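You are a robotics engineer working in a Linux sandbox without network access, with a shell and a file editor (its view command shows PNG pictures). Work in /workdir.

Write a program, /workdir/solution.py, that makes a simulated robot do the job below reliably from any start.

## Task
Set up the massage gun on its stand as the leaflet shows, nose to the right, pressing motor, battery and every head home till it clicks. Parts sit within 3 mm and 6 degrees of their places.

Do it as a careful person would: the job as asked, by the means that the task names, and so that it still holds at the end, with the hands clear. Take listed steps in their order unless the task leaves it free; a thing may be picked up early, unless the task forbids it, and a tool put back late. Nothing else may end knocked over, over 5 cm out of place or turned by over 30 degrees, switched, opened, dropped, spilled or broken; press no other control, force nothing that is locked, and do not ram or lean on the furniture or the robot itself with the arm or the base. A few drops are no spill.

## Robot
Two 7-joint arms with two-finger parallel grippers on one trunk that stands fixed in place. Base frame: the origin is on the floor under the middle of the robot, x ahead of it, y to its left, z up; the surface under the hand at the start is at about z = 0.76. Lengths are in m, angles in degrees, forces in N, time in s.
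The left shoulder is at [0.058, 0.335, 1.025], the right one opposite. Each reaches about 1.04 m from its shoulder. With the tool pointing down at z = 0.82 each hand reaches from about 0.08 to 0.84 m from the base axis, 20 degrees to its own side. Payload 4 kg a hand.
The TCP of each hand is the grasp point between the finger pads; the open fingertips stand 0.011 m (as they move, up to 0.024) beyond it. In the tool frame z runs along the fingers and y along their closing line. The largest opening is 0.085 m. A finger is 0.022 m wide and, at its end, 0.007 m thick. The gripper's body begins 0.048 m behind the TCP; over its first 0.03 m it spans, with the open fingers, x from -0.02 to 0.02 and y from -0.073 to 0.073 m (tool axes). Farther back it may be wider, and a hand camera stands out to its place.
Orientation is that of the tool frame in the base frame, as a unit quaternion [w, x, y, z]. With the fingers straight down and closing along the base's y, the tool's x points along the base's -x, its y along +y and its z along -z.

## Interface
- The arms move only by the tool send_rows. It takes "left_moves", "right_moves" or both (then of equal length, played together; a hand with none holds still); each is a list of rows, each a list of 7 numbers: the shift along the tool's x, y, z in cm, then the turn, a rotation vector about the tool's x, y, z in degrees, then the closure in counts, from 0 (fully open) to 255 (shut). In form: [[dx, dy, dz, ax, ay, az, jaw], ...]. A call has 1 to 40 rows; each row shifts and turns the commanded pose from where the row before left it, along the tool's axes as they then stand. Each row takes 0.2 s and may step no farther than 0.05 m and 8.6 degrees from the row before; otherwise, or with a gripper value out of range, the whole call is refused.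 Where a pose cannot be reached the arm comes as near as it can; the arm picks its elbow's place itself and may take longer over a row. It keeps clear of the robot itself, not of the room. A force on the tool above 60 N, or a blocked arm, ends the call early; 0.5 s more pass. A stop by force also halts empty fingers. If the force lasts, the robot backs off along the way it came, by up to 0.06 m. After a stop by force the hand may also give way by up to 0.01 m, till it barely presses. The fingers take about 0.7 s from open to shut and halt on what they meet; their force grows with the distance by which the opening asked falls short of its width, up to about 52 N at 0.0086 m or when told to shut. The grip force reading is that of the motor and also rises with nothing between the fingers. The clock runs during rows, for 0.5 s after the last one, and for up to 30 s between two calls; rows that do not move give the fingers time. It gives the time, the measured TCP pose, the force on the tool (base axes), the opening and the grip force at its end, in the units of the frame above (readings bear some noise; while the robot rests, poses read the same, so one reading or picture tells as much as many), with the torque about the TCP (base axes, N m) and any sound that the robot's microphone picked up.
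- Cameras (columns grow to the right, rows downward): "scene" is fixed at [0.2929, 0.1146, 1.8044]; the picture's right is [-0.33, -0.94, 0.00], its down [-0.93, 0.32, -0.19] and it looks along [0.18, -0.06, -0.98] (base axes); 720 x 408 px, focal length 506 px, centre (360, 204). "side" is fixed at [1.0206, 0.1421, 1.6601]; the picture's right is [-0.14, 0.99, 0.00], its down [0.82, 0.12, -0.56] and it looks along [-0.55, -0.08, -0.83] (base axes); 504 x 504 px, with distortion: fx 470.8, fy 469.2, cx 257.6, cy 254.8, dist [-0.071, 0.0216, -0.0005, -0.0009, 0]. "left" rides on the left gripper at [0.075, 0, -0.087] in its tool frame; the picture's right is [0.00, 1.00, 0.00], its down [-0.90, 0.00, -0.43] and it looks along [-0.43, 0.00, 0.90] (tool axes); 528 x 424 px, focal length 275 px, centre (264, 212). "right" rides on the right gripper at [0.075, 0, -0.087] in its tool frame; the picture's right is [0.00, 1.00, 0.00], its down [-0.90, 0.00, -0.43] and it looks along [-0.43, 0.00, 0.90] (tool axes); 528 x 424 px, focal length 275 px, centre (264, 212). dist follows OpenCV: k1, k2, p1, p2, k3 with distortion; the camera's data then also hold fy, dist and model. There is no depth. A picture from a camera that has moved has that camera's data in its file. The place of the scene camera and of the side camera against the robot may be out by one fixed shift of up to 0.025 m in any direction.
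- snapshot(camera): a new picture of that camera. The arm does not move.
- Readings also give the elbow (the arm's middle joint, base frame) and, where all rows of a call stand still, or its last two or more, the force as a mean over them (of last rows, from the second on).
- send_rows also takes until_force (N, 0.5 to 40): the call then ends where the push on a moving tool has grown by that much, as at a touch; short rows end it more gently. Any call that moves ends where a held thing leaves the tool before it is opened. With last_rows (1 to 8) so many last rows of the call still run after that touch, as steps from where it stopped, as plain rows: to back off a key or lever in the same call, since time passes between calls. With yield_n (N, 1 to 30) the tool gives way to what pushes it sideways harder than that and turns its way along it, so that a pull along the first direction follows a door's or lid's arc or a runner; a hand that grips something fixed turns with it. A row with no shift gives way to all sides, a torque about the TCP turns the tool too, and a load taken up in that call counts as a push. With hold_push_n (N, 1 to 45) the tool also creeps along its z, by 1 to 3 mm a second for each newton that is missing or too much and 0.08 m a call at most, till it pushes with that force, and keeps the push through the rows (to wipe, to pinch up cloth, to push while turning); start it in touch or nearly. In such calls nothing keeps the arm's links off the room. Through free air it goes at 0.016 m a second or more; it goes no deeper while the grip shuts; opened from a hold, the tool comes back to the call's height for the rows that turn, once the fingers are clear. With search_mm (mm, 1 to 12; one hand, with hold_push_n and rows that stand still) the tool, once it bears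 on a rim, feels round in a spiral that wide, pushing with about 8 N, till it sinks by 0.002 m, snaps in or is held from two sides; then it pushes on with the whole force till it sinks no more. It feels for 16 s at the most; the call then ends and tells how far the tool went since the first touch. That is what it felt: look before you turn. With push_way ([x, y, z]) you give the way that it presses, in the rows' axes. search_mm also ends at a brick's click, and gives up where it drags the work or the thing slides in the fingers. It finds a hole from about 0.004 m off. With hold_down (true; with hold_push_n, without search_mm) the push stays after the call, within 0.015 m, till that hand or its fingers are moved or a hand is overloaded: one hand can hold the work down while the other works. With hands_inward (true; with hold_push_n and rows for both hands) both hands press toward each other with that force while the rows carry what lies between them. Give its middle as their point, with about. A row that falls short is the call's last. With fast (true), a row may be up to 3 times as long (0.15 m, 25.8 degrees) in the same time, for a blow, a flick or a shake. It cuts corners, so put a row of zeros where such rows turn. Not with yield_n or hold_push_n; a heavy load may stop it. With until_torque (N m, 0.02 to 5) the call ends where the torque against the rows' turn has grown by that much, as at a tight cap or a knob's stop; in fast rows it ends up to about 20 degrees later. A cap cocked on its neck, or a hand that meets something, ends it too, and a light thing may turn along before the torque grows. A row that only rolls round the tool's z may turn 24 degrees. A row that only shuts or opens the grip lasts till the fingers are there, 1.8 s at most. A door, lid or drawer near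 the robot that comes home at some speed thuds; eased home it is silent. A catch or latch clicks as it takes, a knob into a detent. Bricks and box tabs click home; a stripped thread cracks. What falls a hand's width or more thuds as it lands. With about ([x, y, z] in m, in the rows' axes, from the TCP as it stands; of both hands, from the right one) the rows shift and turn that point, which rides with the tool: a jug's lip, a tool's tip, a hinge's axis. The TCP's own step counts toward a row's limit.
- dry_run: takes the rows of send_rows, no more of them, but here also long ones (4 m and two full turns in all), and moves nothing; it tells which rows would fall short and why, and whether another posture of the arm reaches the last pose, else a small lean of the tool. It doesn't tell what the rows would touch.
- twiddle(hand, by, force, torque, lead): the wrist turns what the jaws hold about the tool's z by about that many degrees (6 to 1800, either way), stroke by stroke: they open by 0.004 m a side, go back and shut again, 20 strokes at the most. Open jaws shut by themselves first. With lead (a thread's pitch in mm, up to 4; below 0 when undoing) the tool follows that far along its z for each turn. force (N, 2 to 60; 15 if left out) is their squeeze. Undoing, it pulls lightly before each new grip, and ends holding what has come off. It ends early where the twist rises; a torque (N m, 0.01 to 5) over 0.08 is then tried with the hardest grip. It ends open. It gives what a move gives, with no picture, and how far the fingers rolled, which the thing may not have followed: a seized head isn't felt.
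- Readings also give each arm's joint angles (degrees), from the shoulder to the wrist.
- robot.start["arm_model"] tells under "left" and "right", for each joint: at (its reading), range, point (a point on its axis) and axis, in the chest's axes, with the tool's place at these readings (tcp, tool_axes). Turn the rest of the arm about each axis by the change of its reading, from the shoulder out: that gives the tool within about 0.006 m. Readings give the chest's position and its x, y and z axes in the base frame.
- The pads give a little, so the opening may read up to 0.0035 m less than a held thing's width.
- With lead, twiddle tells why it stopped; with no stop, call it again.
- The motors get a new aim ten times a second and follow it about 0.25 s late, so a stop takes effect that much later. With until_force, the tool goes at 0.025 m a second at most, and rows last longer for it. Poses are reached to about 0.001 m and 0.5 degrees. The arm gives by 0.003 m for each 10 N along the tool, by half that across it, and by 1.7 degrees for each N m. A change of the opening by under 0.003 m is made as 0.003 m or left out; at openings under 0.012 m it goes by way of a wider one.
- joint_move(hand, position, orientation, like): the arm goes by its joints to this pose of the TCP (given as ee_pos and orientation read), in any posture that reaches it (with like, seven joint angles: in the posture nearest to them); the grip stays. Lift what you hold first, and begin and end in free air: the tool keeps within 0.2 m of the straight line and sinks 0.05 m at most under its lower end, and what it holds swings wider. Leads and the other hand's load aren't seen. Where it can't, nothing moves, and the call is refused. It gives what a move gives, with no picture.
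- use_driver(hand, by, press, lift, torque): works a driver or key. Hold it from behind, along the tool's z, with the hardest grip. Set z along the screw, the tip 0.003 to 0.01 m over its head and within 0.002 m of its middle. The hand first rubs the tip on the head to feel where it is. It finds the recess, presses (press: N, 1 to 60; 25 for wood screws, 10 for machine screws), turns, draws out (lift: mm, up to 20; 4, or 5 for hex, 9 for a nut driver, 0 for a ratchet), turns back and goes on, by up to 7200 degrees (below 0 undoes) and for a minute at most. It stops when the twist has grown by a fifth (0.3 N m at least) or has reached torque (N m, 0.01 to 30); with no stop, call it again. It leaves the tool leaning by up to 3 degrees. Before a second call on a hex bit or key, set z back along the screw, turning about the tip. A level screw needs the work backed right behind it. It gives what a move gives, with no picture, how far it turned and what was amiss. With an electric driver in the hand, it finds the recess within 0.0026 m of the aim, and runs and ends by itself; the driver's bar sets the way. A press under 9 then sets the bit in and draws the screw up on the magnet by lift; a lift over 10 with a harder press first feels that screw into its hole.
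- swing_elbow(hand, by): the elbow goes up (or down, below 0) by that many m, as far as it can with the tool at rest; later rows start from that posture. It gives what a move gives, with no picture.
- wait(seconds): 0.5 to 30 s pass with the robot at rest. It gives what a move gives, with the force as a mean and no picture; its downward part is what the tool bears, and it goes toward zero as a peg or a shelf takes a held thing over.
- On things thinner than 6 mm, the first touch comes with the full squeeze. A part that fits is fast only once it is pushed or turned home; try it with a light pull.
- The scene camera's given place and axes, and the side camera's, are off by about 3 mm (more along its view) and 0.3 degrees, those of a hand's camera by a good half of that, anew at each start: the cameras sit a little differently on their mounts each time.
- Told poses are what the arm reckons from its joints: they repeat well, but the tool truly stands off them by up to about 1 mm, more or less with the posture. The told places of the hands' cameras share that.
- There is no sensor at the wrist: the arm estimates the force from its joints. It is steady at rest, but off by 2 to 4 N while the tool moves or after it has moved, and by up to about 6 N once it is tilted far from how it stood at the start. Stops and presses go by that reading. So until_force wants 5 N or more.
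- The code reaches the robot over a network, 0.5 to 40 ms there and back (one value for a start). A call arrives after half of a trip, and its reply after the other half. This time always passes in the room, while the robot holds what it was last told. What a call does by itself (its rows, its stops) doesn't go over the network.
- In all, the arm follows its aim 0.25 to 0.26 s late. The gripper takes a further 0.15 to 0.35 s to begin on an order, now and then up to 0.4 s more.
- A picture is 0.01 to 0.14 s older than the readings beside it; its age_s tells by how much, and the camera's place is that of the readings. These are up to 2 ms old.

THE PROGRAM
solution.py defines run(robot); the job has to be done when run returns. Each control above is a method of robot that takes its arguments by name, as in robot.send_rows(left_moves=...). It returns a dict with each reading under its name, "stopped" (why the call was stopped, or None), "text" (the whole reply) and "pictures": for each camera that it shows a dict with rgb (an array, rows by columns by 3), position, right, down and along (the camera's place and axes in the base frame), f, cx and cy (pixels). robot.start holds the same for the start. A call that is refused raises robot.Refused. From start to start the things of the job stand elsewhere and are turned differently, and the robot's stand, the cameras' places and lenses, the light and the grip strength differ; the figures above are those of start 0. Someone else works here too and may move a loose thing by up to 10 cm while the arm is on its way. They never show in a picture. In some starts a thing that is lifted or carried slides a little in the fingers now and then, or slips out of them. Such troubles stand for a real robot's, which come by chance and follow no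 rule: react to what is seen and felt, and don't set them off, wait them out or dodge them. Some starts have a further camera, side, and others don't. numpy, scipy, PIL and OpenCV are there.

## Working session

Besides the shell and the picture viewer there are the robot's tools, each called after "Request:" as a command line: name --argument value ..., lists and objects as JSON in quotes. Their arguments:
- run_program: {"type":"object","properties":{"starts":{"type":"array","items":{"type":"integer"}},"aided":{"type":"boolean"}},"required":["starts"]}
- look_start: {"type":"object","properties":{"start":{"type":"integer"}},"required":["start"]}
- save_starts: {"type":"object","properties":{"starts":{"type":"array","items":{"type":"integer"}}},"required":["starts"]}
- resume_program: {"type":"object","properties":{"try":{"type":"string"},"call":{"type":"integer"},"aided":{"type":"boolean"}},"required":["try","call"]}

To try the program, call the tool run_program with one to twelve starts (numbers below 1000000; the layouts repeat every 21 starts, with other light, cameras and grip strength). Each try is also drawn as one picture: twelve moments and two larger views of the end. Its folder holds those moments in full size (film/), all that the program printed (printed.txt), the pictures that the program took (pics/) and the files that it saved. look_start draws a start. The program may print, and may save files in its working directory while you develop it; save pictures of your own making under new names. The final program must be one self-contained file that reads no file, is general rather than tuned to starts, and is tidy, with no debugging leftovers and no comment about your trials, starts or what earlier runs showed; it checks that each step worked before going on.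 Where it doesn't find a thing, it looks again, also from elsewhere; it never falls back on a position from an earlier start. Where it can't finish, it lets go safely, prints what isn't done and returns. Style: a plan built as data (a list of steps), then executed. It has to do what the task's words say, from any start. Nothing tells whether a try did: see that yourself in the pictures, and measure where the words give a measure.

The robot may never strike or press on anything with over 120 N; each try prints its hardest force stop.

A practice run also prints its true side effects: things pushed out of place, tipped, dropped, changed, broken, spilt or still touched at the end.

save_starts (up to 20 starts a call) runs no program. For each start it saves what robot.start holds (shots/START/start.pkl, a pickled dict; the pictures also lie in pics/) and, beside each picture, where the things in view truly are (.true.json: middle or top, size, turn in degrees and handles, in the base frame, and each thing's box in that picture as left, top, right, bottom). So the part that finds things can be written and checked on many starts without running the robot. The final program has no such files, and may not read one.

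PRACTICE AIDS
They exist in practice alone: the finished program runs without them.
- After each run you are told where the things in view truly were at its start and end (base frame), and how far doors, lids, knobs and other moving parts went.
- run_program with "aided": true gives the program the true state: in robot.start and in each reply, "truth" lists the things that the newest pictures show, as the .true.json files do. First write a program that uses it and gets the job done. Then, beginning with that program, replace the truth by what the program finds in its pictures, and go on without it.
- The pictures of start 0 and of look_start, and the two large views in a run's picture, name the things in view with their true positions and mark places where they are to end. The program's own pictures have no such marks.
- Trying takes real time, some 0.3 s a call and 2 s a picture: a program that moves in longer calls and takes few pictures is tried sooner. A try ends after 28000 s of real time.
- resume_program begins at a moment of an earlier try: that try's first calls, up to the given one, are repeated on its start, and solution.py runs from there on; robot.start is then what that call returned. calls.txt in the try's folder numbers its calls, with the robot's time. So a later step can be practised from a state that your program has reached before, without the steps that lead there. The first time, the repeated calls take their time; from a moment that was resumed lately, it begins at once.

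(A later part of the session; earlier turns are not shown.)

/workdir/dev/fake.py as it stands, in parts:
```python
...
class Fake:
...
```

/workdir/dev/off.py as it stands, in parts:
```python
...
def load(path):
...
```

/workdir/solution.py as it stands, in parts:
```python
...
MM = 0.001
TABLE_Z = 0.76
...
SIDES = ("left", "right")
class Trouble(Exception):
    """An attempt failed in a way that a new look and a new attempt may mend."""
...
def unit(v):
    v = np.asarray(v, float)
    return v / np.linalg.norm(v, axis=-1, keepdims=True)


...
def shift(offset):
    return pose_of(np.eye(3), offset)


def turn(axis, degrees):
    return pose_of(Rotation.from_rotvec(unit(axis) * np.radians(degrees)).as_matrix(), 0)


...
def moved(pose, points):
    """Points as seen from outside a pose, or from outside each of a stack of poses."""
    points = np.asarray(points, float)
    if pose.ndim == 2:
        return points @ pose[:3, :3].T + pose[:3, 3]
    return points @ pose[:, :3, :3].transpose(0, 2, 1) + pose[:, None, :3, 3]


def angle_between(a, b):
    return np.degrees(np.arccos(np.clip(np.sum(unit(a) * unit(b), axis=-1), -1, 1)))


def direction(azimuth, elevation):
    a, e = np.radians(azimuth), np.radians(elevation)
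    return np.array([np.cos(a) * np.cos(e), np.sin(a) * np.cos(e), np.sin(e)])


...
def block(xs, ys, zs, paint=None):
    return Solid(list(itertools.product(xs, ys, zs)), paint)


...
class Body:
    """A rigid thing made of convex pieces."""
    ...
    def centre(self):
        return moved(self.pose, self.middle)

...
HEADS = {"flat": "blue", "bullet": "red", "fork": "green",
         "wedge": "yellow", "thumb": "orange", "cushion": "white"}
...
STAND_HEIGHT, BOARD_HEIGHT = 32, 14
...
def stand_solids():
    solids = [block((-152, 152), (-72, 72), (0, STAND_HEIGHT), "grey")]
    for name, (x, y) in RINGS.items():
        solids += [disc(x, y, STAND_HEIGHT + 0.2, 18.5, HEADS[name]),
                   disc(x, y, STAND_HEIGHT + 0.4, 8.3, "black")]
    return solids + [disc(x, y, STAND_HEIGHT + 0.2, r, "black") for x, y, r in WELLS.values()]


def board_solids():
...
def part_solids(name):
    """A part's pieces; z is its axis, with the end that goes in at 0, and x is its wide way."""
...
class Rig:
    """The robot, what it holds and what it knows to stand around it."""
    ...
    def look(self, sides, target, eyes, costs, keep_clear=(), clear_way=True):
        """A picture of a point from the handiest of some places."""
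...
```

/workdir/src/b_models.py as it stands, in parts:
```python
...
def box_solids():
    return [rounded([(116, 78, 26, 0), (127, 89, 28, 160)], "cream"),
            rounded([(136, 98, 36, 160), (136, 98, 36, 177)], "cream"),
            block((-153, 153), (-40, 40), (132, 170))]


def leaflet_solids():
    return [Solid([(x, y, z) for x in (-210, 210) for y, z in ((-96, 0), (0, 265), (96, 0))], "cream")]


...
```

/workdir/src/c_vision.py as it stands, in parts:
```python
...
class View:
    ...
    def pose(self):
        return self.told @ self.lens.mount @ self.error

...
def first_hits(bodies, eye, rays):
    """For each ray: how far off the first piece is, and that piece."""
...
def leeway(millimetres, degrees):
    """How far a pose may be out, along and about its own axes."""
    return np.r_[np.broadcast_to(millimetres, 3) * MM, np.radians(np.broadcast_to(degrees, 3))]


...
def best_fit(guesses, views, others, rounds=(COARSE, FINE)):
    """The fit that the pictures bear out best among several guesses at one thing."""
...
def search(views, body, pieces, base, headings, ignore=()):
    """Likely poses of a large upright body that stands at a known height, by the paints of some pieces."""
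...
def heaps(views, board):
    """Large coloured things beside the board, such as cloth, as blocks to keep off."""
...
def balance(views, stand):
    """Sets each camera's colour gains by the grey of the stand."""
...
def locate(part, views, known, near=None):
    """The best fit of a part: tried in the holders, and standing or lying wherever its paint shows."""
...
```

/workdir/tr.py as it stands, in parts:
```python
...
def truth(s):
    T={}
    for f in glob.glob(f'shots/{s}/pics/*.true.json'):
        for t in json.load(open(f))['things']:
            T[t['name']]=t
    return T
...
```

```bash
cd /workdir; cat src/d_rig.py src/e_grasp.py
```

```text
# ---------------------------------------------------------------- moving

ARM_RADIUS = 0.06
FIXTURES = [
    Body("table", [block((330, 1500), (-1500, 1500), (-100, 0))], shift([0, 0, TABLE_Z])),
    Body("trunk", [block((-200, 190), (-480, 480), (500, 770)), block((-120, 30), (-70, 70), (700, 1900))],
         np.eye(4)),
]


def other(side):
    return SIDES[1 - SIDES.index(side)]


def between(start, end, shares):
    """Poses on the straight way from one pose to another."""
    step = twist_of(inverse(start) @ end)
    return np.array([start @ twist(step * share) for share in shares])


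class Rig:
    """The robot, what it holds and what it knows to stand around it."""

    def __init__(self, robot):
        self.robot, self.now = robot, robot.start
        chest = np.array(self.now["chest position"])
        self.arms = {side: Arm(self.now["arm_model"][side], chest) for side in SIDES}
        self.lenses = {side: Lens() for side in SIDES}
        self.aims = {side: self.tool(side) for side in SIDES}
        self.jaws = {side: 0 for side in SIDES}
        self.loads = {}
        self.world = {}
        self.random = np.random.default_rng(0)

    def tool(self, side):
        w, x, y, z = self.now[side + "_orientation"]
        return pose_of(Rotation.from_quat([x, y, z, w]).as_matrix(), self.now[side + "_ee_pos"])

    def posture(self, side):
        return np.radians(self.now[side + "_joint angles"])

    def width(self, side):
        return float(np.clip(self.now[side + "_width"], 0, WIDEST))

    def force(self, side):
        return np.array(self.now[side + "_contact_force"])

    def hand(self, side, tool=None):
        solids = hand_model(round(self.width(side) / MM))[0]
        return Body("hand", solids, self.tool(side) if tool is None else tool)

    def load(self, side):
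        """The held part where it is now."""
        return self.loads[side].at(self.tool(side) @ self.loads[side].pose)

    def limb(self, side):
        """An arm with its hand and its load, as bodies."""
        held = [self.load(side)] if side in self.loads else []
        return [self.hand(side)] + self.arms[side].links(self.posture(side)) + held

    def in_sight(self, side):
        """What a hand's camera may see of the robot: its own fingers and palm, and the other arm."""
        hand = self.hand(side)
        return [Body("fingers", hand.solids[:7], hand.pose)] + self.limb(other(side))[:3]

    def things(self, without=()):
        return FIXTURES + [body for name, body in self.world.items() if name not in without]

    def call(self, control, **arguments):
        try:
            self.now = getattr(self.robot, control)(**arguments)
        except self.robot.Refused as refusal:
            raise Trouble(f"{control} was refused: {refusal}") from refusal
        return self.now

    def settle(self, seconds=0.5):
        return self.call("wait", seconds=seconds)

    def picture(self, side):
        self.settle()
        return View(self.robot.snapshot(camera=side)["pictures"][side], self.lenses[side], self.in_sight(side))

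    def grip(self, side, width):
        """Drives the fingers to an opening; 0 is the hardest grip."""
        self.jaws[side] = int(np.clip(round((WIDEST - width) / WIDTH_PER_COUNT), 0, 255))
        self.call("send_rows", **{side + "_moves": [[0.0] * 6 + [self.jaws[side]]]})
        return self.width(side)

    def rows(self, side, poses):
        steps = [twist_of(inverse(a) @ b) for a, b in zip([self.aims[side], *poses], poses)]
        return [[*map(float, s[:3] * 100), *map(float, np.degrees(s[3:])), self.jaws[side]] for s in steps]

    def follow(self, paths, **options):
        """Leads one hand or both through poses; tells whether they got to the end."""
        moves = {side + "_moves": self.rows(side, poses) for side, poses in paths.items()}
        reply = self.call("send_rows", **moves, **options)
        arrived = not reply["stopped"] and "out of reach" not in reply["text"]
        for side, poses in paths.items():
            self.aims[side] = poses[-1] if arrived else self.tool(side)
        return arrived

    def slide(self, side, goal, stride=0.015, **options):
        """Moves a hand along a straight line; tells whether it got to the end."""
        step = twist_of(inverse(self.aims[side]) @ goal)
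        count = int(min(40, 1 + max(np.linalg.norm(step[:3]) / stride, np.linalg.norm(step[3:]) / 0.08)))
        return self.follow({side: between(self.aims[side], goal, np.arange(1, count + 1) / count)}, **options)

    def nudge(self, side, offset, stride=0.015, **options):
        return self.slide(side, shift(offset) @ self.aims[side], stride, **options)

    def room(self, side, postures, bodies, reach=0.02):
        """The room around an arm, its hand and its load in each of a stack of postures."""
        arm = self.arms[side]
        tools = arm.forward(postures)[0]
        room = np.minimum(hand_clearance(bodies, tools, self.width(side), reach),
                          clearance(bodies, arm.bones(postures), reach + ARM_RADIUS) - ARM_RADIUS)
        if side in self.loads:
            load = self.loads[side]
            room = np.minimum(room, clearance(bodies, moved(tools @ load.pose, load.corners[::3]), reach))
        return room

    def leg_is_clear(self, side, start, end, margin):
        count = int(np.abs(end - start).max() / 0.03) + 3
        postures = np.linspace(start, end, count)
        for sample in (postures[count // 2::5], postures):
            if self.room(side, sample, self.things()).min() < margin:
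                return False
            if self.room(side, sample, self.limb(other(side)), 0.04).min() < 2 * margin:
                return False
        return True

    def route(self, side, goal):
        """Postures by which an arm gets to a posture without touching anything, or None."""
        arm, start = self.arms[side], self.posture(side)
        ends = np.array([start, goal])
        margin = min(0.015, 0.8 * self.room(side, ends, self.things()).min(),
                     0.4 * self.room(side, ends, self.limb(other(side)), 0.04).min())

        def raised(posture, offset):
            tool = arm.forward(posture[None])[0][0]
            return arm.solve(shift(offset) @ tool, posture)

        def detours():
            yield []
            for height in (0.03, 0.06, 0.1, 0.16, 0.24):
                ups = [raised(posture, height * Z - height / 4 * X) for posture in (start, (start + goal) / 2, goal)]
                yield from ([ups[1]], [ups[0]], [ups[2]], [ups[0], ups[2]], ups)
            for _ in range(25):
                ups = [raised(posture, self.random.uniform(0.02, 0.15) * Z) for posture in ends]
                middle = (start + goal) / 2 + self.random.normal(0, 0.35, 7)
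                yield [ups[0], np.clip(middle, arm.limits[:, 0] + 0.1, arm.limits[:, 1] - 0.1), ups[1]]

        for vias in detours():
            stops = [start, *vias, goal]
            if all(stop is not None for stop in stops) and all(
                    self.leg_is_clear(side, a, b, margin) for a, b in zip(stops, stops[1:])):
                return stops
        return None

    def swing(self, side, start, end):
        """One leg of a route, in halves where the tool would sag or stray much."""
        tools = self.arms[side].forward(np.linspace(start, end, 9))[0]
        way = tools[:, :3, 3]
        stray = np.linalg.norm(way - np.linspace(way[0], way[-1], 9), axis=1).max()
        if stray > 0.12 or way[:, 2].min() < way[[0, -1], 2].min() - 0.025:
            self.swing(side, start, (start + end) / 2)
            self.swing(side, (start + end) / 2, end)
            return
        x, y, z, w = Rotation.from_matrix(tools[-1, :3, :3]).as_quat().tolist()
        reply = self.call("joint_move", hand=side, position=way[-1].tolist(), orientation=[w, x, y, z],
                          like=np.degrees(end).tolist())
        arrived = np.linalg.norm(self.tool(side)[:3, 3] - way[-1]) < 0.005 and not reply["stopped"]
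        self.aims[side] = tools[-1] if arrived else self.tool(side)
        if not arrived:
            raise Trouble(f"the {side} arm was stopped on its way: {reply['stopped']}")

    def effort(self, side, postures, start=None):
        """How far it is from a posture to others."""
        change = np.abs(postures - (self.posture(side) if start is None else start))
        return 0.25 * change.max(-1) + 0.05 * change.sum(-1)

    def reaches(self, side, tool, then=()):
        """Postures for a tool pose, easiest first, from which further poses can be reached too."""
        arm = self.arms[side]
        postures, strain = (v[0] for v in arm.postures(tool[None]))
        costs = strain + self.effort(side, postures)
        for i in np.argsort(costs)[:6]:
            posture = arm.solve(tool, postures[i]) if np.isfinite(costs[i]) else None
            if posture is not None and all(arm.solve(later, posture) is not None for later in then):
                yield posture

    def fits_beside(self, side, posture):
        return self.room(side, posture[None], self.limb(other(side)), 0.04)[0] > 0.025

    def travel(self, side, tool, then=(), clear_way=True):
        """Takes a hand to a pose through free air; the other one makes way if it has to."""
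        for posture in itertools.islice(self.reaches(side, tool, then), 3):
            fits = self.fits_beside(side, posture) and self.room(side, posture[None], self.things())[0] > 0
            stops = self.route(side, posture) if fits else None
            if stops is not None:
                for start, end in zip(stops, stops[1:]):
                    self.swing(side, start, end)
                return True
        return clear_way and self.park(other(side)) and self.travel(side, tool, then, False)

    def park(self, side):
        """Takes a hand up and out to its own side."""
        outward = Y if side == "left" else -Y
        tools = np.array([frame(direction(0, -pitch), direction(heading, 0), 0.42 * X + 0.5 * outward + 1.1 * Z)
                          for heading in range(15, 360, 30) for pitch in (90, 60)])
        postures, strain = self.arms[side].postures(tools)
        order = np.argsort((strain + self.effort(side, postures)).min(1))
        return any(self.travel(side, tools[i], clear_way=False) for i in order[:4])

    def look(self, sides, target, eyes, costs, keep_clear=(), clear_way=True):
        """A picture of a point from the handiest of some places."""
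        cameras = [frame(target - eye, np.cross(target - eye, Z + 1e-3 * X), eye) @ turn(Z, roll) @ turn(X, -10)
                   for eye in eyes for roll in range(0, 360, 30)]
        tools = np.array(cameras) @ inverse(CAMERA_MOUNT)
        options = []
        for side in sides:
            postures, strain = self.arms[side].postures(tools)
            total = np.repeat(costs, 12) + (0.5 * strain + self.effort(side, postures)).min(1)
            options += [(total[i], side, i) for i in np.flatnonzero(np.isfinite(total))]
        tries = 0
        for _, side, i in sorted(options)[:600]:
            width = self.width(side)
            if (hand_clearance(self.things(), tools[[i]], width)[0] < 0.018
                    or hand_clearance(keep_clear, tools[[i]], width, 0.04)[0] < 0.035):
                continue
            if self.travel(side, tools[i], clear_way=clear_way and tries == 0):
                return self.picture(side)
            tries += 1
            if tries == 12:
                break
        raise Trouble("there is no place to look from")


# -------------------------------------------------------- choosing a grasp

BITES = {0.014: 0.0, 0.009: 0.12, 0.005: 0.35, 0.002: 0.7}
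OPENINGS = {0.02: 0.0, 0.012: 0.25, 0.007: 0.7}
RELEASE = 0.005
BACK_OFF = 0.06

Style = namedtuple("Style", "grips width cost")
Move = namedtuple("Move", "cost side grip width opening lift goal")


@functools.lru_cache(maxsize=None)
def styles(name):
    """The ways to hold a part. Each has the tool's pose in the part for every turn about its axis."""
    part = [Body(name, part_solids(name), np.eye(4))]
    found = []
    for spot, tilt, bite in itertools.product(PARTS[name].holds, range(-135, 136, 15), BITES):
        approach = turn(Y, 180 + tilt) @ shift((bite - fingertip(spot.width)) * Z)
        grips = np.array([spot.pose @ turn(Z, angle) @ approach for angle in spot.spins])
        if hand_clearance(part, grips[:1], spot.width + 2 * MM, 0.005)[0] > 0.3 * MM:
            found.append(Style(grips, spot.width, spot.cost + BITES[bite] + 0.2 * (tilt / 45) ** 2))
    return sorted(found, key=lambda style: style.cost)


def backed_off(tools, up, distance=BACK_OFF):
    """Tool poses drawn back between the fingers' own way and `up`, with no sideways shift."""
    closing = tools[..., :3, 1]
    way = up - closing * np.sum(up * closing, -1, keepdims=True) - tools[..., :3, 2]
    backed = tools.copy()
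    backed[..., :3, 3] += distance * unit(way)
    return backed


def is_seated(part, bodies):
    """Whether a part reaches into a hole or over a peg, so that it only comes off along its axis."""
    return clearance(bodies, moved(part.pose, [0, 0, 0.002])[None], 0.005) < -0.005


def lift_for(part, bodies):
    """The shift that frees a part."""
    if is_seated(part, bodies):
        return BACK_OFF * part.pose[:3, 2]
    ways = np.array([Z] + [direction(azimuth, 65) for azimuth in range(0, 360, 45)])
    shares = np.array([0.012, 0.025, 0.04, 0.06])
    points = moved(part.pose, part.corners) + (ways[:, None] * shares[:, None])[:, :, None]
    room = np.minimum(clearance(bodies, points), 0.2 * shares).sum(1)
    return BACK_OFF * ways[np.argmax(room + 0.001 * ways[:, 2])]


def tightness(room, least):
    return np.where(room < least, np.inf, 1.5 * np.maximum(0, 1 - room / 0.008) ** 2)


class Planner:
    """Finds the hand and the grasp by which a part gets from where it is to a goal."""

    def __init__(self, rig, part, without=()):
        self.rig, self.part = rig, part
        self.bodies = rig.things((part.name, *without))
        self.lift = lift_for(part, self.bodies)
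        self.picks = {}

    def strains(self, *tool_stacks):
        """For each side, the easiest posture that serves all of a few nearby poses, and its strain."""
        found = {}
        for side, arm in self.rig.arms.items():
            solutions = [arm.postures(tools) for tools in tool_stacks]
            strain = np.max([strain for _, strain in solutions], axis=0)
            found[side] = solutions[0][0], 0.5 * strain
        return found

    def room(self, usable, checks):
        """The least room around the hand over (poses, opening) pairs, for the usable grips only."""
        room = np.where(usable, 0.01, -1.0)
        for tools, width in checks:
            live = room > 0
            if live.any():
                room[live] = np.minimum(room[live], hand_clearance(self.bodies, tools[live], width, 0.01))
        return room

    def pick(self, index):
        """For one style: each side's postures and costs of taking the part, and the opening to come with."""
        if index not in self.picks:
            style = styles(self.part.name)[index]
            tools = self.part.pose @ style.grips
            above, lifted = backed_off(tools, Z), shift(self.lift) @ tools
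            strains = self.strains(tools, above, lifted)
            usable = np.any([np.isfinite(strain).any(1) for _, strain in strains.values()], axis=0)
            shut = self.room(usable, [(shift(share * self.lift) @ tools, style.width) for share in (0, 0.3, 0.6)])
            shut[self.room(shut > 0, [(above, style.width + 0.02), (lifted, style.width)]) < 0.004] = -1
            costs = np.array([cost + tightness(np.minimum(shut, self.room(shut > 0, [
                (backed_off(tools, Z, back), style.width + extra) for back in (0, 0.012, 0.03)])), 0.0008)
                for extra, cost in OPENINGS.items()])
            openings = style.width + np.array(list(OPENINGS))[costs.argmin(0)]
            self.picks[index] = openings, {
                side: (postures, strain + costs.min(0)[:, None] + 0.3 * self.rig.effort(side, postures))
                for side, (postures, strain) in strains.items()}
        return self.picks[index]

    def put(self, style, goal, up):
        """For one style: each side's postures and costs of setting the part down at the goal."""
        tools = goal @ style.grips
        hover, away = shift(BACK_OFF * up) @ tools, backed_off(tools, up)
        strains = self.strains(hover, tools, away)
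        usable = np.any([np.isfinite(strain).any(1) for _, strain in strains.values()], axis=0)
        room = self.room(usable, [(backed_off(tools, up, back), style.width + RELEASE) for back in (0, 0.012, 0.03)]
                         + [(shift(rise * up) @ tools, style.width) for rise in (0.012, 0.03)])
        room[self.room(room > 0, [(hover, style.width), (away, style.width + RELEASE)]) < 0.005] = -1
        return {side: (postures, strain + tightness(room, 0.0003)[:, None])
                for side, (postures, strain) in strains.items()}

    def best(self, goal, up, sides=SIDES, avoid=()):
        """The cheapest move to the goal, or to a pose that looks the same; None if there is none."""
        symmetry = PARTS[self.part.name].symmetry
        best = None
        for index, style in enumerate(styles(self.part.name)):
            if best and style.cost + 0.5 > best.cost:
                break
            openings, picks = self.pick(index)
            if not any(np.isfinite(picks[side][1]).any() for side in sides):
                continue
            puts = self.put(style, goal, up)
            count = len(style.grips)
            apart = (np.arange(count)[:, None] - np.arange(count)) * 360 / count
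            mismatch = np.where(apart % symmetry == 0, 0, np.inf) if symmetry else np.zeros_like(apart)
            tools = self.part.pose @ style.grips
            for tried in avoid:
                mismatch[np.abs(tools - tried)[:, :3, :3].max((1, 2)) < 0.1] += 0.7
            for side in sides:
                (start, start_cost), (end, end_cost) = (
                    (postures[np.arange(count), costs.argmin(1)], costs.min(1))
                    for postures, costs in (picks[side], puts[side]))
                costs = (style.cost + start_cost[:, None] + end_cost + mismatch
                         + 0.5 * self.rig.effort(side, end, start[:, None]))
                i, j = np.unravel_index(costs.argmin(), costs.shape)
                if costs[i, j] < (best.cost if best else np.inf):
                    best = Move(costs[i, j], side, style.grips[i], style.width, openings[i], self.lift,
                                goal @ style.grips[j] @ inverse(style.grips[i]))
        return best


def place_of(name, world):
    """Where a part belongs."""
    if name == "motor":
        seat = place_of("handle", world) @ shift(SHOULDER * MM * Z)
        return shift(0 * Z) @ seat
    if name == "ball":
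        return world["motor"].pose @ shift((np.array(NOSE) - 18 * X) * MM) @ ALONG_X
    x, y = RINGS[name] if name in RINGS else WELLS[name][:2]
    return world["stand"].pose @ shift(np.array([x, y, STAND_HEIGHT - (18 if name in RINGS else 26)]) * MM)
```

```bash
cd /workdir; cat dev/off.py dev/collect.py dev/t7.py dev/t10.py
```

```text
# offline helpers: loads the modules, logs and draws overlays
import sys,pickle,glob,time;sys.path[:0]=['/workdir','/workdir/dev']
for _f in sorted(glob.glob('/workdir/src/[a-z]_*.py')): exec(compile(open(_f).read(),_f,'exec'))
np.set_printoptions(precision=2,suppress=True,linewidth=200)
TN={'battery':'spare battery','handle':'gun handle','motor':'gun motor','stand':'gun stand','board':'drying board',**{n:n+' head' for n in list(HEADS)+['ball']}}
def load(path):
    L=pickle.load(open(path,'rb'))
    class R: start=L['start']
    rig=Rig(R);V=[]
    for l in L['log']:
        if l['side']=='scene': continue
        rig.now=l['now'];v=View(l['pic'],rig.lenses[l['side']],rig.in_sight(l['side']));v.tag=l['tag'];v.side=l['side'];V.append(v)
    rig.now=L['start']
    return rig,V,L['truth']
def draw(view,bodies,others=(),centre=None,half=70,zoom=4,reach=0.002,gam=0.7):
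    c=view.project(bodies[0].centre() if centre is None else centre).round().astype(int)
    M=np.array([[zoom,0,(half-c[0])*zoom],[0,zoom,(half-c[1])*zoom]],float)
    im=cv2.warpAffine((view.rgb[:,:,::-1]**gam*255).astype(np.uint8),M,(2*half*zoom,)*2,flags=cv2.INTER_CUBIC)
    for b in bodies:
        e=find_edges(b,view,[o for o in list(others)+list(bodies) if o is not b],reach)
        px=view.project(e.points)
        for p,n,o,w in zip(px,e.normals,e.offsets,e.weights):
            cv2.circle(im,tuple((M@[*p,1]).round().astype(int).tolist()),1,(255,0,255),-1)
            if w>0.15: cv2.circle(im,tuple((M@[*(p+n*o),1]).round().astype(int).tolist()),1,(0,255,0),-1)
    return im
def sheet(ims,cols,name='a'):
    ims=list(ims)+[np.zeros_like(ims[0])]*(-len(ims)%cols)
    cv2.imwrite(f'/workdir/v/{name}.png',np.vstack([np.hstack(ims[i:i+cols]) for i in range(0,len(ims),cols)]))
def tpose(t,z): return shift([*t['centre'][:2],z])@turn(Z,t['yaw'])
def yaw(P): return np.degrees(np.arctan2(P[1,0],P[0,0]))
WIDE=(0.04,0.025,0.016)
LEVEL=leeway((15,15,0.3),(0.05,0.05,10))
def big(rig,V):
    vs=[v for v in V if v.tag=='survey'];W=[]
    for name,solids,idx,base,hs in (('stand',stand_solids(),[1,3,5,7,9,11],.774,np.arange(0,360,5)),('board',board_solids(),[0],.76,np.arange(-180,0,3)),('box',box_solids(),[0,1],.76,np.arange(-90,90,6)),('leaflet',leaflet_solids(),[0],.76,np.arange(-150,-30,4))):
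        G=search(vs,Body(name,solids),[solids[i] for i in idx],base,hs,W)
        f=best_fit([(g,LEVEL) for g in G],vs,W,(WIDE,FINE[:4]))
        if name=='stand':
            balance(vs,f.body);f=fit([(f.body,LEVEL)],[v for v in V if v.tag in('survey','gun stand')],[],FINE,True)[0]
        W.append(f.body)
    return W
import pickle,time
class View:
    def __init__(s,pic,side,mount,hands): s.pic=pic; s.side=side
def run(robot):
    np.set_printoptions(precision=3,suppress=True,linewidth=200)
    rig=Rig(robot); log=[]; T={}
    t0=time.time()
    def truth(r):
        for t in r.get('truth',[]): T[t['name']]=t
    truth(robot.start)
    snap=robot.snapshot
    def keep(tag,v):
        log.append(dict(tag=tag,side=v.side,pic=v.pic,now={k:x for k,x in rig.now.items() if k not in('pictures','truth','arm_model')}))
        print(tag,v.side,rig.now['time_s'],round(time.time()-t0),rig.now[v.side+'_joint angles'])
    def snap2(camera):
        r=snap(camera=camera); truth(r); return r
    class R:
        Refused=robot.Refused
        def __getattr__(s,k): return snap2 if k=='snapshot' else getattr(robot,k)
    rig.robot=R()
    rig.world['unknown']=Body('unknown',[block((400,740),(-900,900),(0,170)),block((740,1300),(-900,900),(0,280))],shift([0,0,TABLE_Z]))
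    for side,s in (('left',1),('right',-1)):
        for eye,tg in (((0.38,0.2*s,1.25),(0.68,0.18*s,0.78)),((0.6,0.5*s,1.22),(0.72,0.25*s,0.78)),((0.62,0.1*s,1.24),(0.66,0.12*s,0.78))):
            try: keep('survey',rig.look([side],np.array(tg),[np.array(eye)],[0]))
            except Trouble as e: print('TROUBLE',e)
    log.append(dict(tag='scene',side='scene',pic=snap2('scene')['pictures']['scene'],now=None))
    del rig.world['unknown']
    b=T.get('drying board') or dict(centre=np.array(T['gun stand']['centre'])+[0.025,0,0],yaw=-90);B=shift([*b['centre'][:2],TABLE_Z])@turn(Z,b['yaw'])
    rig.world['board']=Body('board',board_solids()+[block((-420,10),(130,400),(0,280)),block((-600,-335),(-150,150),(0,120)),block((-330,330),(-110,110),(0,100))],B)
    rig.world['box']=Body('box',[block((40,320),(130,500),(0,185))],B)
    h=T['gun handle'];rig.world['handle']=Body('h',part_solids('handle'),shift([*h['centre'][:2],h['foot_top_z'][0]]))
    def close(name,sides,dist,n=2):
        if name not in T: print('no truth',name); return
        c=np.array(T[name]['centre']);used=[]
        for k in range(n):
            dirs=[direction(a,e) for a in range(0,360,30) for e in (45,60)]+[direction(0,88)]
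            eyes=[c+d*r for d in dirs for r in (dist,dist*1.3)]
            cost=[sum(2*max(0,1-angle_between(e-c,u)/60) for u in used)+(np.linalg.norm(e-c)/dist-1) for e in eyes]
            try:
                v=rig.look(sides,c,eyes,cost);keep(name,v);used.append(v.pic['position']-c)
            except Trouble as e: print('TROUBLE',name,e)
    close('gun stand',['right'],0.25);
    for n in ['spare battery','gun handle','flat head','bullet head','fork head']: close(n,['right'],0.19)
    close('gun stand',['left'],0.25)
    for n in ['gun motor','ball head','wedge head']: close(n,['left'],0.19)
    pickle.dump(dict(log=log,truth=T,start={k:x for k,x in robot.start.items() if k!='truth'}),open('log.pkl','wb'))
exec(open('/workdir/dev/off.py').read())
out={}
for s in map(int,sys.argv[1:]):
    rig,V,T=load(glob.glob(f'runs/*_start{s}/log.pkl')[-1] if 0 else f'runs/009_start{s}/log.pkl')
    vs=[v for v in V if v.tag=='survey'];W=big(rig,V)
    for n in ['flat','bullet','fork','wedge','thumb','motor','cushion','handle','battery','ball']:
        t=time.time();f=locate(Body(n,part_solids(n)),vs,W)
        W.append(f.body);tt=T[TN[n]]
        line=f"{s} {n:8s} t{time.time()-t:.1f} ev{f.evidence:.0f} q{f.quality:.2f} err{(f.body.centre()-tt['centre'])*1000} tilt{angle_between(f.body.pose[:3,2],Z):.0f}/{tt['tilt']}"
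        cl=[v for v in V if v.tag==TN[n]]
        if cl:
            f=fit([(f.body,FREE)],cl,W[:-1],FINE)[0];W[-1]=f.body
            line+=f" | q{f.quality:.2f} err{(f.body.centre()-tt['centre'])*1000} tilt{angle_between(f.body.pose[:3,2],Z):.1f}"
        print(line)
    pickle.dump([(b.name,b.pose) for b in W],open(f'/tmp/W{s}.pkl','wb'))
exec(open('/workdir/dev/off.py').read())
SOL={'stand':stand_solids,'board':board_solids,'box':box_solids,'leaflet':leaflet_solids}
def describe(m,part,goal):
    if m is None: return 'NONE'
    g=m.grip;t=part.pose@g;u=m.goal@g;c=g[:3,3]+g[:3,2]*fingertip(m.width)
    az=lambda v:np.degrees(np.arctan2(v[1],v[0]))
    return f"{m.side[0]} c{m.cost:.1f} phi{angle_between(-g[:3,2],Z):.0f} tip{(c*1000).round()} w{m.width*1000:.0f}+{(m.opening-m.width)*1000:.0f} pick tilt{angle_between(t[:3,2],-Z):.0f} az{az(t[:3,2]):.0f} put tilt{angle_between(u[:3,2],-Z):.0f} az{az(u[:3,2]):.0f} cam{u[2,0]:.1f}"
if __name__=='__main__':
  for s in map(int,sys.argv[1:]):
    rig,V,T=load(f'runs/009_start{s}/log.pkl')
    for n,p in pickle.load(open(f'/tmp/W{s}.pkl','rb')): rig.world[n]=Body(n,SOL[n]() if n in SOL else part_solids(n),p)
    for n in ['battery','handle','motor','ball']+list(HEADS):
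        t=time.time();part=rig.world[n];goal=place_of(n,rig.world);P=Planner(rig,part)
        m=P.best(goal,goal[:3,2],['right'] if n=='ball' else SIDES)
        print(s,f'{n:8s}',f'{time.time()-t:.1f}s',describe(m,part,goal),'' if m else ('pickable',sum(np.isfinite(P.pick(i)[1]['right'][1]).any() for i in range(len(styles(n))))),flush=True)
        rig.world[n]=part.at(goal)
```

View /workdir/start0/pics/000_scene.png

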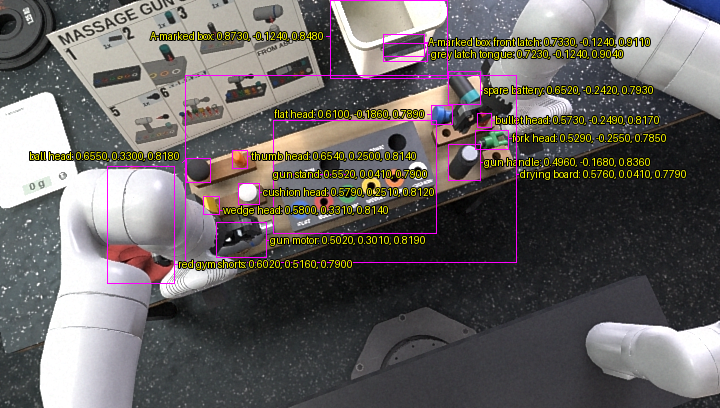

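```bash
cd /workdir; ls shots/0 shots/0/pics; cat tr.py; cat dev/fake.py; python3 -c "
import json
d=json.load(open('shots/0/pics/000_scene.true.json'))
print(json.dumps(d)[:3500])"
```

```text
shots/0:
pics
start.pkl

shots/0/pics:
000_left.json
000_left.png
000_left.true.json
000_right.json
000_right.png
000_right.true.json
000_scene.json
000_scene.png
000_scene.true.json
000_side.json
000_side.png
000_side.true.json
import json,glob,pickle,numpy as np
def truth(s):
    T={}
    for f in glob.glob(f'shots/{s}/pics/*.true.json'):
        for t in json.load(open(f))['things']:
            T[t['name']]=t
    return T
if __name__=='__main__':
    names=['gun stand','drying board','gun handle','gun motor','spare battery','flat head','bullet head','fork head','wedge head','thumb head','cushion head','ball head','A-marked box']
    for n in names:
        print(n)
        for s in list(range(23)):
            t=truth(s).get(n)
            print('  ',s,None if t is None else (t['centre'],t['yaw'],t['tilt'],t['foot_top_z']))
    alln=set()
    for s in range(40): alln|=set(truth(s))
    print(alln)
# kinematic stand-in for the robot, for offline checks of planning code
import pickle,numpy as np,sys
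sys.path.insert(0,'/workdir')
from scipy.spatial.transform import Rotation
class Fake:
    class Refused(Exception): pass
    def __init__(s,S,start,truth=None):
        s.S=S;s.start=dict(start);s.now={k:v for k,v in start.items() if k not in('pictures',)}
        s.arms={h:S.Arm(start['arm_model'][h],np.array(start['chest position'])) for h in S.SIDES}
        s.truth=truth; s.calls=0
        if truth: s.start['truth']=truth
    def set(s,h,q):
        T=s.arms[h].forward(q[None])[0][0];x,y,z,w=Rotation.from_matrix(T[:3,:3]).as_quat()
        s.now={**s.now,h+'_joint angles':np.degrees(q).round(1).tolist(),h+'_ee_pos':T[:3,3].tolist(),h+'_orientation':[w,x,y,z]}
    def joint_move(s,hand,position,orientation,like):
        s.calls+=1
        s.now['time_s']=round(s.now['time_s']+0.5+np.abs(np.array(like)-s.now[hand+'_joint angles']).max()/20,1)
        s.set(hand,np.radians(like));return s.now
    def wait(s,seconds): return s.now
    def snapshot(s,camera):
        p=dict(s.start['pictures'][camera])
        if camera!='scene':
            T=s.arms[camera].forward(np.radians(s.now[camera+'_joint angles'])[None])[0][0]@s.S.CAMERA_MOUNT
            p.update(position=T[:3,3],right=T[:3,0],down=T[:3,1],along=T[:3,2])
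        return {'pictures':{camera:p},'truth':s.truth or []}
{"time_s": 0.0, "things": [{"name": "gun stand", "centre": [0.552, 0.041, 0.79], "size": [0.304, 0.144, 0.032], "yaw": -91.0, "tilt": 0, "foot_top_z": [0.774, 0.806], "box": [273, 120, 436, 233]}, {"name": "gun handle", "centre": [0.496, -0.168, 0.836], "size": [0.042, 0.042, 0.124], "yaw": -91.0, "tilt": 0, "foot_top_z": [0.774, 0.898], "box": [448, 144, 480, 180]}, {"name": "gun motor", "centre": [0.502, 0.301, 0.819], "size": [0.11, 0.052, 0.066], "yaw": -91.0, "tilt": 0, "foot_top_z": [0.786, 0.852], "box": [216, 222, 266, 257]}, {"name": "spare battery", "centre": [0.652, -0.242, 0.793], "size": [0.038, 0.038, 0.072], "yaw": 103.0, "tilt": 90, "foot_top_z": [0.771, 0.815], "box": [448, 71, 480, 104]}, {"name": "flat head", "centre": [0.61, -0.186, 0.789], "size": [0.038, 0.038, 0.056], "yaw": -60.0, "tilt": 75, "foot_top_z": [0.758, 0.819], "box": [431, 105, 452, 124]}, {"name": "bullet head", "centre": [0.573, -0.249, 0.817], "size": [0.024, 0.024, 0.074], "yaw": -1.0, "tilt": 0, "foot_top_z": [0.78, 0.854], "box": [477, 113, 491, 127]}, {"name": "fork head", "centre": [0.529, -0.255, 0.785], "size": [0.036, 0.024, 0.071], "yaw": -1.0, "tilt": 100, "foot_top_z": [0.767, 0.803], "box": [475, 130, 508, 149]}, {"name": "wedge head", "centre": [0.58, 0.331, 0.814], "size": [0.034, 0.024, 0.068], "yaw": -1.0, "tilt": 0, "foot_top_z": [0.78, 0.848], "box": [203, 196, 219, 214]}, {"name": "thumb head", "centre": [0.654, 0.25, 0.814], "size": [0.028, 0.024, 0.068], "yaw": -1.0, "tilt": 0, "foot_top_z": [0.78, 0.848], "box": [232, 150, 247, 168]}, {"name": "cushion head", "centre": [0.579, 0.251, 0.812], "size": [0.036, 0.036, 0.064], "yaw": -1.0, "tilt": 0, "foot_top_z": [0.78, 0.844], "box": [238, 183, 259, 204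]}, {"name": "ball head", "centre": [0.655, 0.33, 0.818], "size": [0.046, 0.046, 0.076], "yaw": -1.0, "tilt": 0, "foot_top_z": [0.78, 0.856], "box": [186, 158, 210, 182]}, {"name": "grey latch tongue", "centre": [0.723, -0.124, 0.904], "moves": "turns", "axis": [0.0, -1.0, 0.0], "pivot": [0.729, -0.124, 0.902], "now": 0.0, "shut_open": [0.0, 20.0], "box": [383, 43, 427, 61]}, {"name": "A-marked box front latch", "centre": [0.733, -0.124, 0.911], "handles": [[0.734, -0.124, 0.901]], "moves": "turns", "axis": [0.0, -1.0, 0.0], "pivot": [0.735, -0.124, 0.922], "now": 165.0, "shut_open": [0.0, 165.0], "box": [383, 34, 424, 56]}, {"name": "drying board", "centre": [0.576, 0.041, 0.779], "size": [0.66, 0.22, 0.038], "yaw": -91.0, "tilt": 0, "foot_top_z": [0.76, 0.798], "box": [185, 75, 516, 262]}, {"name": "red gym shorts", "centre": [0.602, 0.516, 0.79], "corners": [[0.718, 0.455, 0.788], [0.684, 0.604, 0.771], [0.485, 0.571, 0.784], [0.484, 0.431, 0.772]], "top_z": 0.863, "own_corners": [[0.558, 0.403, 0.785], [0.531, 0.518, 0.761], [0.678, 0.552, 0.762], [0.578, 0.382, 0.767]], "lies_open": 0.19, "neck": [0.725, 0.481, 0.776], "box": [107, 166, 174, 283]}, {"name": "A-marked box", "centre": [0.873, -0.124, 0.848], "size": [0.283, 0.196, 0.177], "yaw": 0.0, "tilt": 0, "foot_top_z": [0.76, 0.937], "box": [330, 0, 447, 78]}]}
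```

```bash
cd /workdir; df -h . | tail -1; ls runs/009_start0 runs/009_start0/pics | head -40; head -12 runs/009_start0/calls.txt | cut -c1-200; du -sh runs/009_start0; python3 - <<'E'
from tr import *
alln=set()
for s in range(21):
    T={}
    for k in (s,s+21):
        if k<40:
            for n,t in truth(k).items(): T.setdefault(n,t)
    alln|=set(T)
    f=lambda n:(str(T[n]['centre'][:2])+' '+str(T[n].get('yaw',''))) if n in T else '-'
    print(s,'board',f('drying board'),'stand',f('gun stand'),'ball',f('ball head'),'box',f('A-marked box'))
print(alln)
E
```

```text
/dev/vda        252G  1.9G   80G   3% /
runs/009_start0:
calls.txt
film
film.png
log.pkl
pics
printed.txt
solution.py

runs/009_start0/pics:
000_left.json
000_left.png
000_right.json
000_right.png
000_scene.json
000_scene.png
000_side.json
000_side.png
003_left.json
003_left.png
007_left.json
007_left.png
011_left.json
011_left.png
014_right.json
014_right.png
018_right.json
018_right.png
022_right.json
022_right.png
023_scene.json
023_scene.png
026_right.json
026_right.png
034_right.json
034_right.png
039_right.json
039_right.png
045_right.json
045_right.png
1 1.7 s joint_move
2 2.7 s wait
3 2.7 s snapshot
4 6.1 s joint_move
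5 7.1 s wait
6 7.2 s snapshot
7 10.7 s joint_move
8 11.7 s wait
9 11.7 s snapshot
10 13.3 s joint_move
11 14.3 s wait
12 14.3 s snapshot
37M	runs/009_start0
0 board [0.576, 0.041] -91.0 stand [0.552, 0.041] -91.0 ball [0.655, 0.33] -1.0 box [0.873, -0.124] 0.0
1 board [0.633, -0.027] -89.0 stand [0.608, -0.027] -89.0 ball [0.701, 0.265] 1.0 box -
2 board [0.594, -0.013] -89.0 stand [0.556, -0.028] -98.0 ball [0.665, 0.278] 1.0 box [0.873, -0.174] 0.0
3 board [0.643, -0.117] -90.0 stand [0.618, -0.117] -90.0 ball [0.716, 0.174] 0.0 box -
4 board [0.635, -0.051] -88.0 stand [0.61, -0.052] -88.0 ball [0.697, 0.242] 2.0 box -
5 board [0.645, -0.015] -90.0 stand [0.62, -0.015] -90.0 ball [0.72, 0.275] 0.0 box -
6 board [0.683, -0.06] -89.0 stand [0.658, -0.06] -89.0 ball [0.75, 0.232] 1.0 box -
7 board [0.595, -0.065] -90.0 stand [0.57, -0.065] -90.0 ball [0.67, 0.225] 0.0 box -
8 board [0.691, 0.036] -88.0 stand [0.666, 0.035] -88.0 ball [0.758, 0.327] 2.0 box -
9 board [0.649, 0.091] -89.0 stand [0.624, 0.091] -89.0 ball [0.717, 0.383] 1.0 box -
10 board [0.697, 0.076] -90.0 stand [0.665, 0.087] 106.0 ball [0.773, 0.366] 0.0 box -
11 board [0.645, -0.115] -90.0 stand [0.65, -0.128] 100.0 ball [0.72, 0.175] 0.0 box -
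12 board [0.631, -0.008] -91.0 stand [0.606, -0.007] -91.0 ball [0.711, 0.281] -1.0 box -
13 board [0.596, -0.114] -90.0 stand [0.571, -0.114] -90.0 ball [0.673, 0.176] 0.0 box -
14 board [0.684, -0.024] -91.0 stand [0.659, -0.024] -91.0 ball [0.763, 0.265] -1.0 box -
15 board [0.595, 0.085] -90.0 stand [0.57, 0.085] -90.0 ball [0.67, 0.375] 0.0 box -
16 board [0.642, -0.02] -90.0 stand [0.617, -0.02] -90.0 ball [0.717, 0.27] 0.0 box -
17 board [0.586, -0.012] -91.0 stand [0.561, -0.012] -91.0 ball [0.666, 0.277] -1.0 box -
18 board [0.64, -0.092] -92.0 stand [0.615, -0.091] -92.0 ball [0.725, 0.195] -2.0 box -
19 board - stand [0.666, -0.028] -91.0 ball [0.77, 0.26] -1.0 box -
20 board - stand [0.664, -0.059] -93.0 ball [0.777, 0.226] -3.0 box -
{'gun stand', 'fork head', 'gun handle', 'spare battery', 'A-marked box', 'gun motor', 'cushion head', 'ball head', 'bullet head', 'drying board', 'wedge head', 'flat head', 'grey latch tongue', 'thumb head', 'red gym shorts', 'A-marked box front latch', 'massage gun leaflet'}
```

```bash
cd /workdir; cat > src/f_eyes.py <<'E'
# ------------------------------------------------- keeping track of things

WIDE = (0.04, 0.025, 0.016)
LEVEL = leeway((15, 15, 0.3), (0.05, 0.05, 10))
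# Each large thing's pieces, those that it is searched by, the height of its foot in mm and its likely headings.
SCENERY = {
    "stand": (stand_solids(), range(1, 12, 2), BOARD_HEIGHT, range(0, 360, 5)),
    "board": (board_solids(), [0], 0, range(-180, 0, 3)),
    "box": (box_solids(), [0, 1], 0, range(-90, 90, 6)),
    "leaflet": (leaflet_solids(), [0], 0, range(-150, -30, 4)),
}
EASIEST_FIRST = ("flat", "bullet", "fork", "wedge", "thumb", "motor", "cushion", "handle", "battery", "ball")
# Where the left camera looks from, and at what, to see the whole table; the right one mirrors it.
OVERVIEWS = np.array([[(0.62, 0.1, 1.24), (0.66, 0.12, 0.78)], [(0.38, 0.2, 1.25), (0.68, 0.18, 0.78)],
                      [(0.6, 0.5, 1.22), (0.72, 0.25, 0.78)]])
UNSEEN = Body("unseen", [block((400, 740), (-900, 900), (0, 170)), block((740, 1300), (-900, 900), (0, 280))],
              shift(TABLE_Z * Z))
SIGHT_LINES = np.array([direction(a, e) for a in range(0, 360, 30) for e in (20, 35, 50, 65)] + [direction(0, 88)])


class Eyes:
    """Keeps what the rig knows of the things up to date."""

    def __init__(self, rig):
        self.rig, self.world = rig, rig.world

    def others(self, *names):
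        return [body for name, body in self.world.items() if name not in names and body.solids[0].paint]

    def overviews(self, scatter=0.0):
        views = []
        for side, mirror in zip(SIDES, ([1, 1, 1], [1, -1, 1])):
            for eye, target in OVERVIEWS * mirror:
                eyes = eye + self.rig.random.normal(0, scatter, 3) + np.r_[[0 * Z], 0.05 * np.eye(3), -0.05 * np.eye(3)]
                views.append(self.rig.look([side], target, eyes, np.sign(np.arange(len(eyes)))))
        return views

    def find_large(self, name, views):
        solids, marks, foot, headings = SCENERY[name]
        known = [self.world[earlier] for earlier in itertools.takewhile(name.__ne__, SCENERY) if earlier in self.world]
        guesses = search(views, Body(name, solids), [solids[i] for i in marks], TABLE_Z + foot * MM, headings, known)
        return best_fit([(guess, LEVEL) for guess in guesses], views, known, (WIDE, FINE[:4]))

    def survey(self):
        """Finds everything on the table, and how the cameras sit."""
        self.world["unseen"] = UNSEEN
        views = []
        for scatter in (0, 0.03, 0.05):
            views += self.overviews(scatter)
            stand = self.find_large("stand", views)
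            if stand and stand.quality > LIKELY:
                break
        else:
            raise Trouble("the stand is nowhere to be seen")
        self.world["stand"] = stand.body
        balance(views, stand.body)
        for name in list(SCENERY)[1:]:
            found = self.find_large(name, views)
            if found:
                self.world[name] = found.body
        self.world.update({heap.name: heap for heap in heaps(views, self.world["board"])})
        for name in EASIEST_FIRST:
            found = locate(Body(name, part_solids(name)), views, self.others(name))
            if found:
                self.world[name] = found.body
        del self.world["unseen"]
        self.calibrate(views)

    def calibrate(self, views):
        """Learns how the cameras sit on their mounts from the stand's rings."""
        for side in SIDES:
            views = views + self.close_views(self.world["stand"], 2, [side], 0.25)
        self.world["stand"] = fit([(self.world["stand"], LEVEL)], views, self.others("stand"), FINE, True)[0].body
        self.world["board"] = fit([(self.world["board"], LEVEL)], views, self.others("board"), FINE)[0].body

    def close_view(self, points, sides, distance, hiding, earlier=(), lowest=30, **options):
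        """A picture of some points from where the bodies hide least of them, unlike the earlier views."""
        target = (points.min(0) + points.max(0)) / 2
        lines = SIGHT_LINES[SIGHT_LINES[:, 2] > np.sin(np.radians(lowest))]
        eyes, costs = [], []
        for line in lines:
            eye = target + distance * line
            lengths = np.linalg.norm(points - eye, axis=1)
            hidden = np.mean(first_hits(hiding, eye, unit(points - eye))[0] < lengths - 0.002)
            alike = sum(2 * max(0, 1 - angle_between(line, view.eye - target) / 60) for view in earlier)
            for stretch in (1, 1.3, 1.7):
                eyes.append(target + distance * stretch * line)
                costs.append(4 * hidden + alike + stretch - 1)
        return self.rig.look(sides, target, eyes, costs, **options)

    def close_views(self, body, count, sides=SIDES, distance=0.19, earlier=()):
        points = moved(body.pose, body.corners[::len(body.corners) // 40 + 1])
        views = []
        for _ in range(count):
            views.append(self.close_view(points, sides, distance, self.others(body.name), [*earlier, *views]))
        return views
E
cat > dev/wrap.py <<'E'


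# ======================= development harness (never part of the final program)
import pickle,time,traceback
np.set_printoptions(precision=2,suppress=True,linewidth=200)
class Dev:
    log=[];T={};tag='';t0=time.time();rig=None;f=None;calls=0;worlds=[]
def note(*a):
    if Dev.f is None: Dev.f=open('notes.txt','w')
    print(f"[{Dev.calls} {Dev.rig.now['time_s'] if Dev.rig else 0:.0f}s {time.time()-Dev.t0:.0f}r]",*a,file=Dev.f,flush=True)
def lean(now): return {k:x for k,x in now.items() if k not in('pictures','truth','arm_model')}
class Spy:
    def __init__(s,robot):
        s.r=robot;s.Refused=robot.Refused;s.start=robot.start
        for t in robot.start.get('truth',[]) or []: Dev.T[t['name']]=t
    def __getattr__(s,k):
        fn=getattr(s.r,k)
        def f(**a):
            Dev.calls+=1
            r=fn(**a)
            for t in r.get('truth',[]) or []: Dev.T[t['name']]=t
            if k=='snapshot':
                p=r['pictures'][a['camera']]
                Dev.log.append(dict(tag=Dev.tag,call=Dev.calls,side=a['camera'],pic={x:y for x,y in p.items() if x!='rgb'},now=lean(Dev.rig.now),truth=dict(Dev.T),
                    world={n:b.pose for n,b in Dev.rig.world.items()},loads={h:(b.name,b.pose) for h,b in Dev.rig.loads.items()}))
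            elif r.get('stopped') or 'heard' in r['text'] or 'reach' in r['text']:
                note('   *',k,r.get('stopped'),[l for l in r['text'].split('\n') if 'heard' in l or 'reach' in l or 'search' in l])
            return r
        return f
_init=Rig.__init__
def _spy_init(self,robot):
    _init(self,Spy(robot));Dev.rig=self
Rig.__init__=_spy_init
def keep_world(tag):
    Dev.worlds.append(dict(tag=tag,call=Dev.calls,world={n:b.pose for n,b in Dev.rig.world.items()},heaps={n:b.corners for n,b in Dev.rig.world.items() if n.startswith('heap')},now=lean(Dev.rig.now),truth=dict(Dev.T),lenses={h:(l.mount,l.gains) for h,l in Dev.rig.lenses.items()}))
def dump():
    pickle.dump(dict(log=Dev.log,worlds=Dev.worlds,truth=Dev.T,start={k:x for k,x in Dev.rig.robot.start.items() if k not in('truth','pictures')}),open('log.pkl','wb'))
TN={'battery':'spare battery','handle':'gun handle','motor':'gun motor','stand':'gun stand','board':'drying board','box':'A-marked box','leaflet':'massage gun leaflet',**{n:n+' head' for n in list(HEADS)+['ball']}}
def err(b):
    t=Dev.T.get(TN.get(b.name))
    return '' if t is None else f"err{(b.centre()-t['centre'])*1000} tilt{angle_between(b.pose[:3,2],Z):.1f}/{t['tilt']}"
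E
cat > dev/collect2.py <<'E'
def run(robot):
    rig=Rig(robot);eyes=Eyes(rig)
    try:
        Dev.tag='survey';eyes.survey();keep_world('survey')
        for n,b in rig.world.items(): note(n,err(b))
        for n in ['battery','handle','flat','bullet','fork','motor','ball','wedge','thumb','cushion']:
            Dev.tag=n
            try:
                vs=eyes.close_views(rig.world[n],2)
                f=fit([(rig.world[n],FREE)],vs,eyes.others(n),FINE)[0];rig.world[n]=f.body
                note(n,f'q{f.quality:.2f}',err(f.body))
            except Exception: note(n,traceback.format_exc())
        keep_world('close')
    except Exception: note(traceback.format_exc());print('EXC')
    dump()
E
cat > mk.sh <<'E'
#!/bin/bash
# mk.sh [extra dev files...] : builds solution.py
cd /workdir
python3 - "$@" <<'P'
import sys,glob
parts=[open(f).read().rstrip('\n') for f in sorted(glob.glob('src/[a-z]_*.py'))]
s='\n\n\n'.join(parts)+'\n'
for f in sys.argv[1:]: s+=open(f).read()
open('solution.py','w').write(s)
compile(s,'solution.py','exec')
P
wc -l solution.py
E
chmod +x mk.sh; ./mk.sh dev/wrap.py dev/collect2.py
python3 - <<'E'
import sys,pickle,os
sys.path[:0]=['/workdir','/workdir/dev']
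os.makedirs('/tmp/fk',exist_ok=True)
import solution as S
from fake import Fake
st=pickle.load(open('/workdir/shots/0/start.pkl','rb'))
os.chdir('/tmp/fk')
rig=S.Rig(Fake(S,st))
S.Spy.__getattr__=lambda s,k:getattr(s.r,k)
e=S.Eyes(rig);rig.world['unseen']=S.UNSEEN
vs=e.overviews();print([v.eye for v in vs],rig.now['time_s'])
del rig.world['unseen']
rig.world['stand']=S.Body('stand',S.stand_solids(),S.shift([0.6,0,0.774])@S.turn(S.Z,-90))
print([v.eye for v in e.close_views(rig.world['stand'],2,['left'],0.25)])
E
```

```text
1377 solution.py
[array([0.62, 0.1 , 1.24]), array([0.38, 0.2 , 1.25]), array([0.6 , 0.5 , 1.22]), array([ 0.62, -0.1 ,  1.24]), array([ 0.38, -0.2 ,  1.25]), array([ 0.6 , -0.5 ,  1.22])] 29.1
[array([0.67, 0.15, 0.98]), array([ 0.54, -0.08,  1.02])]
```

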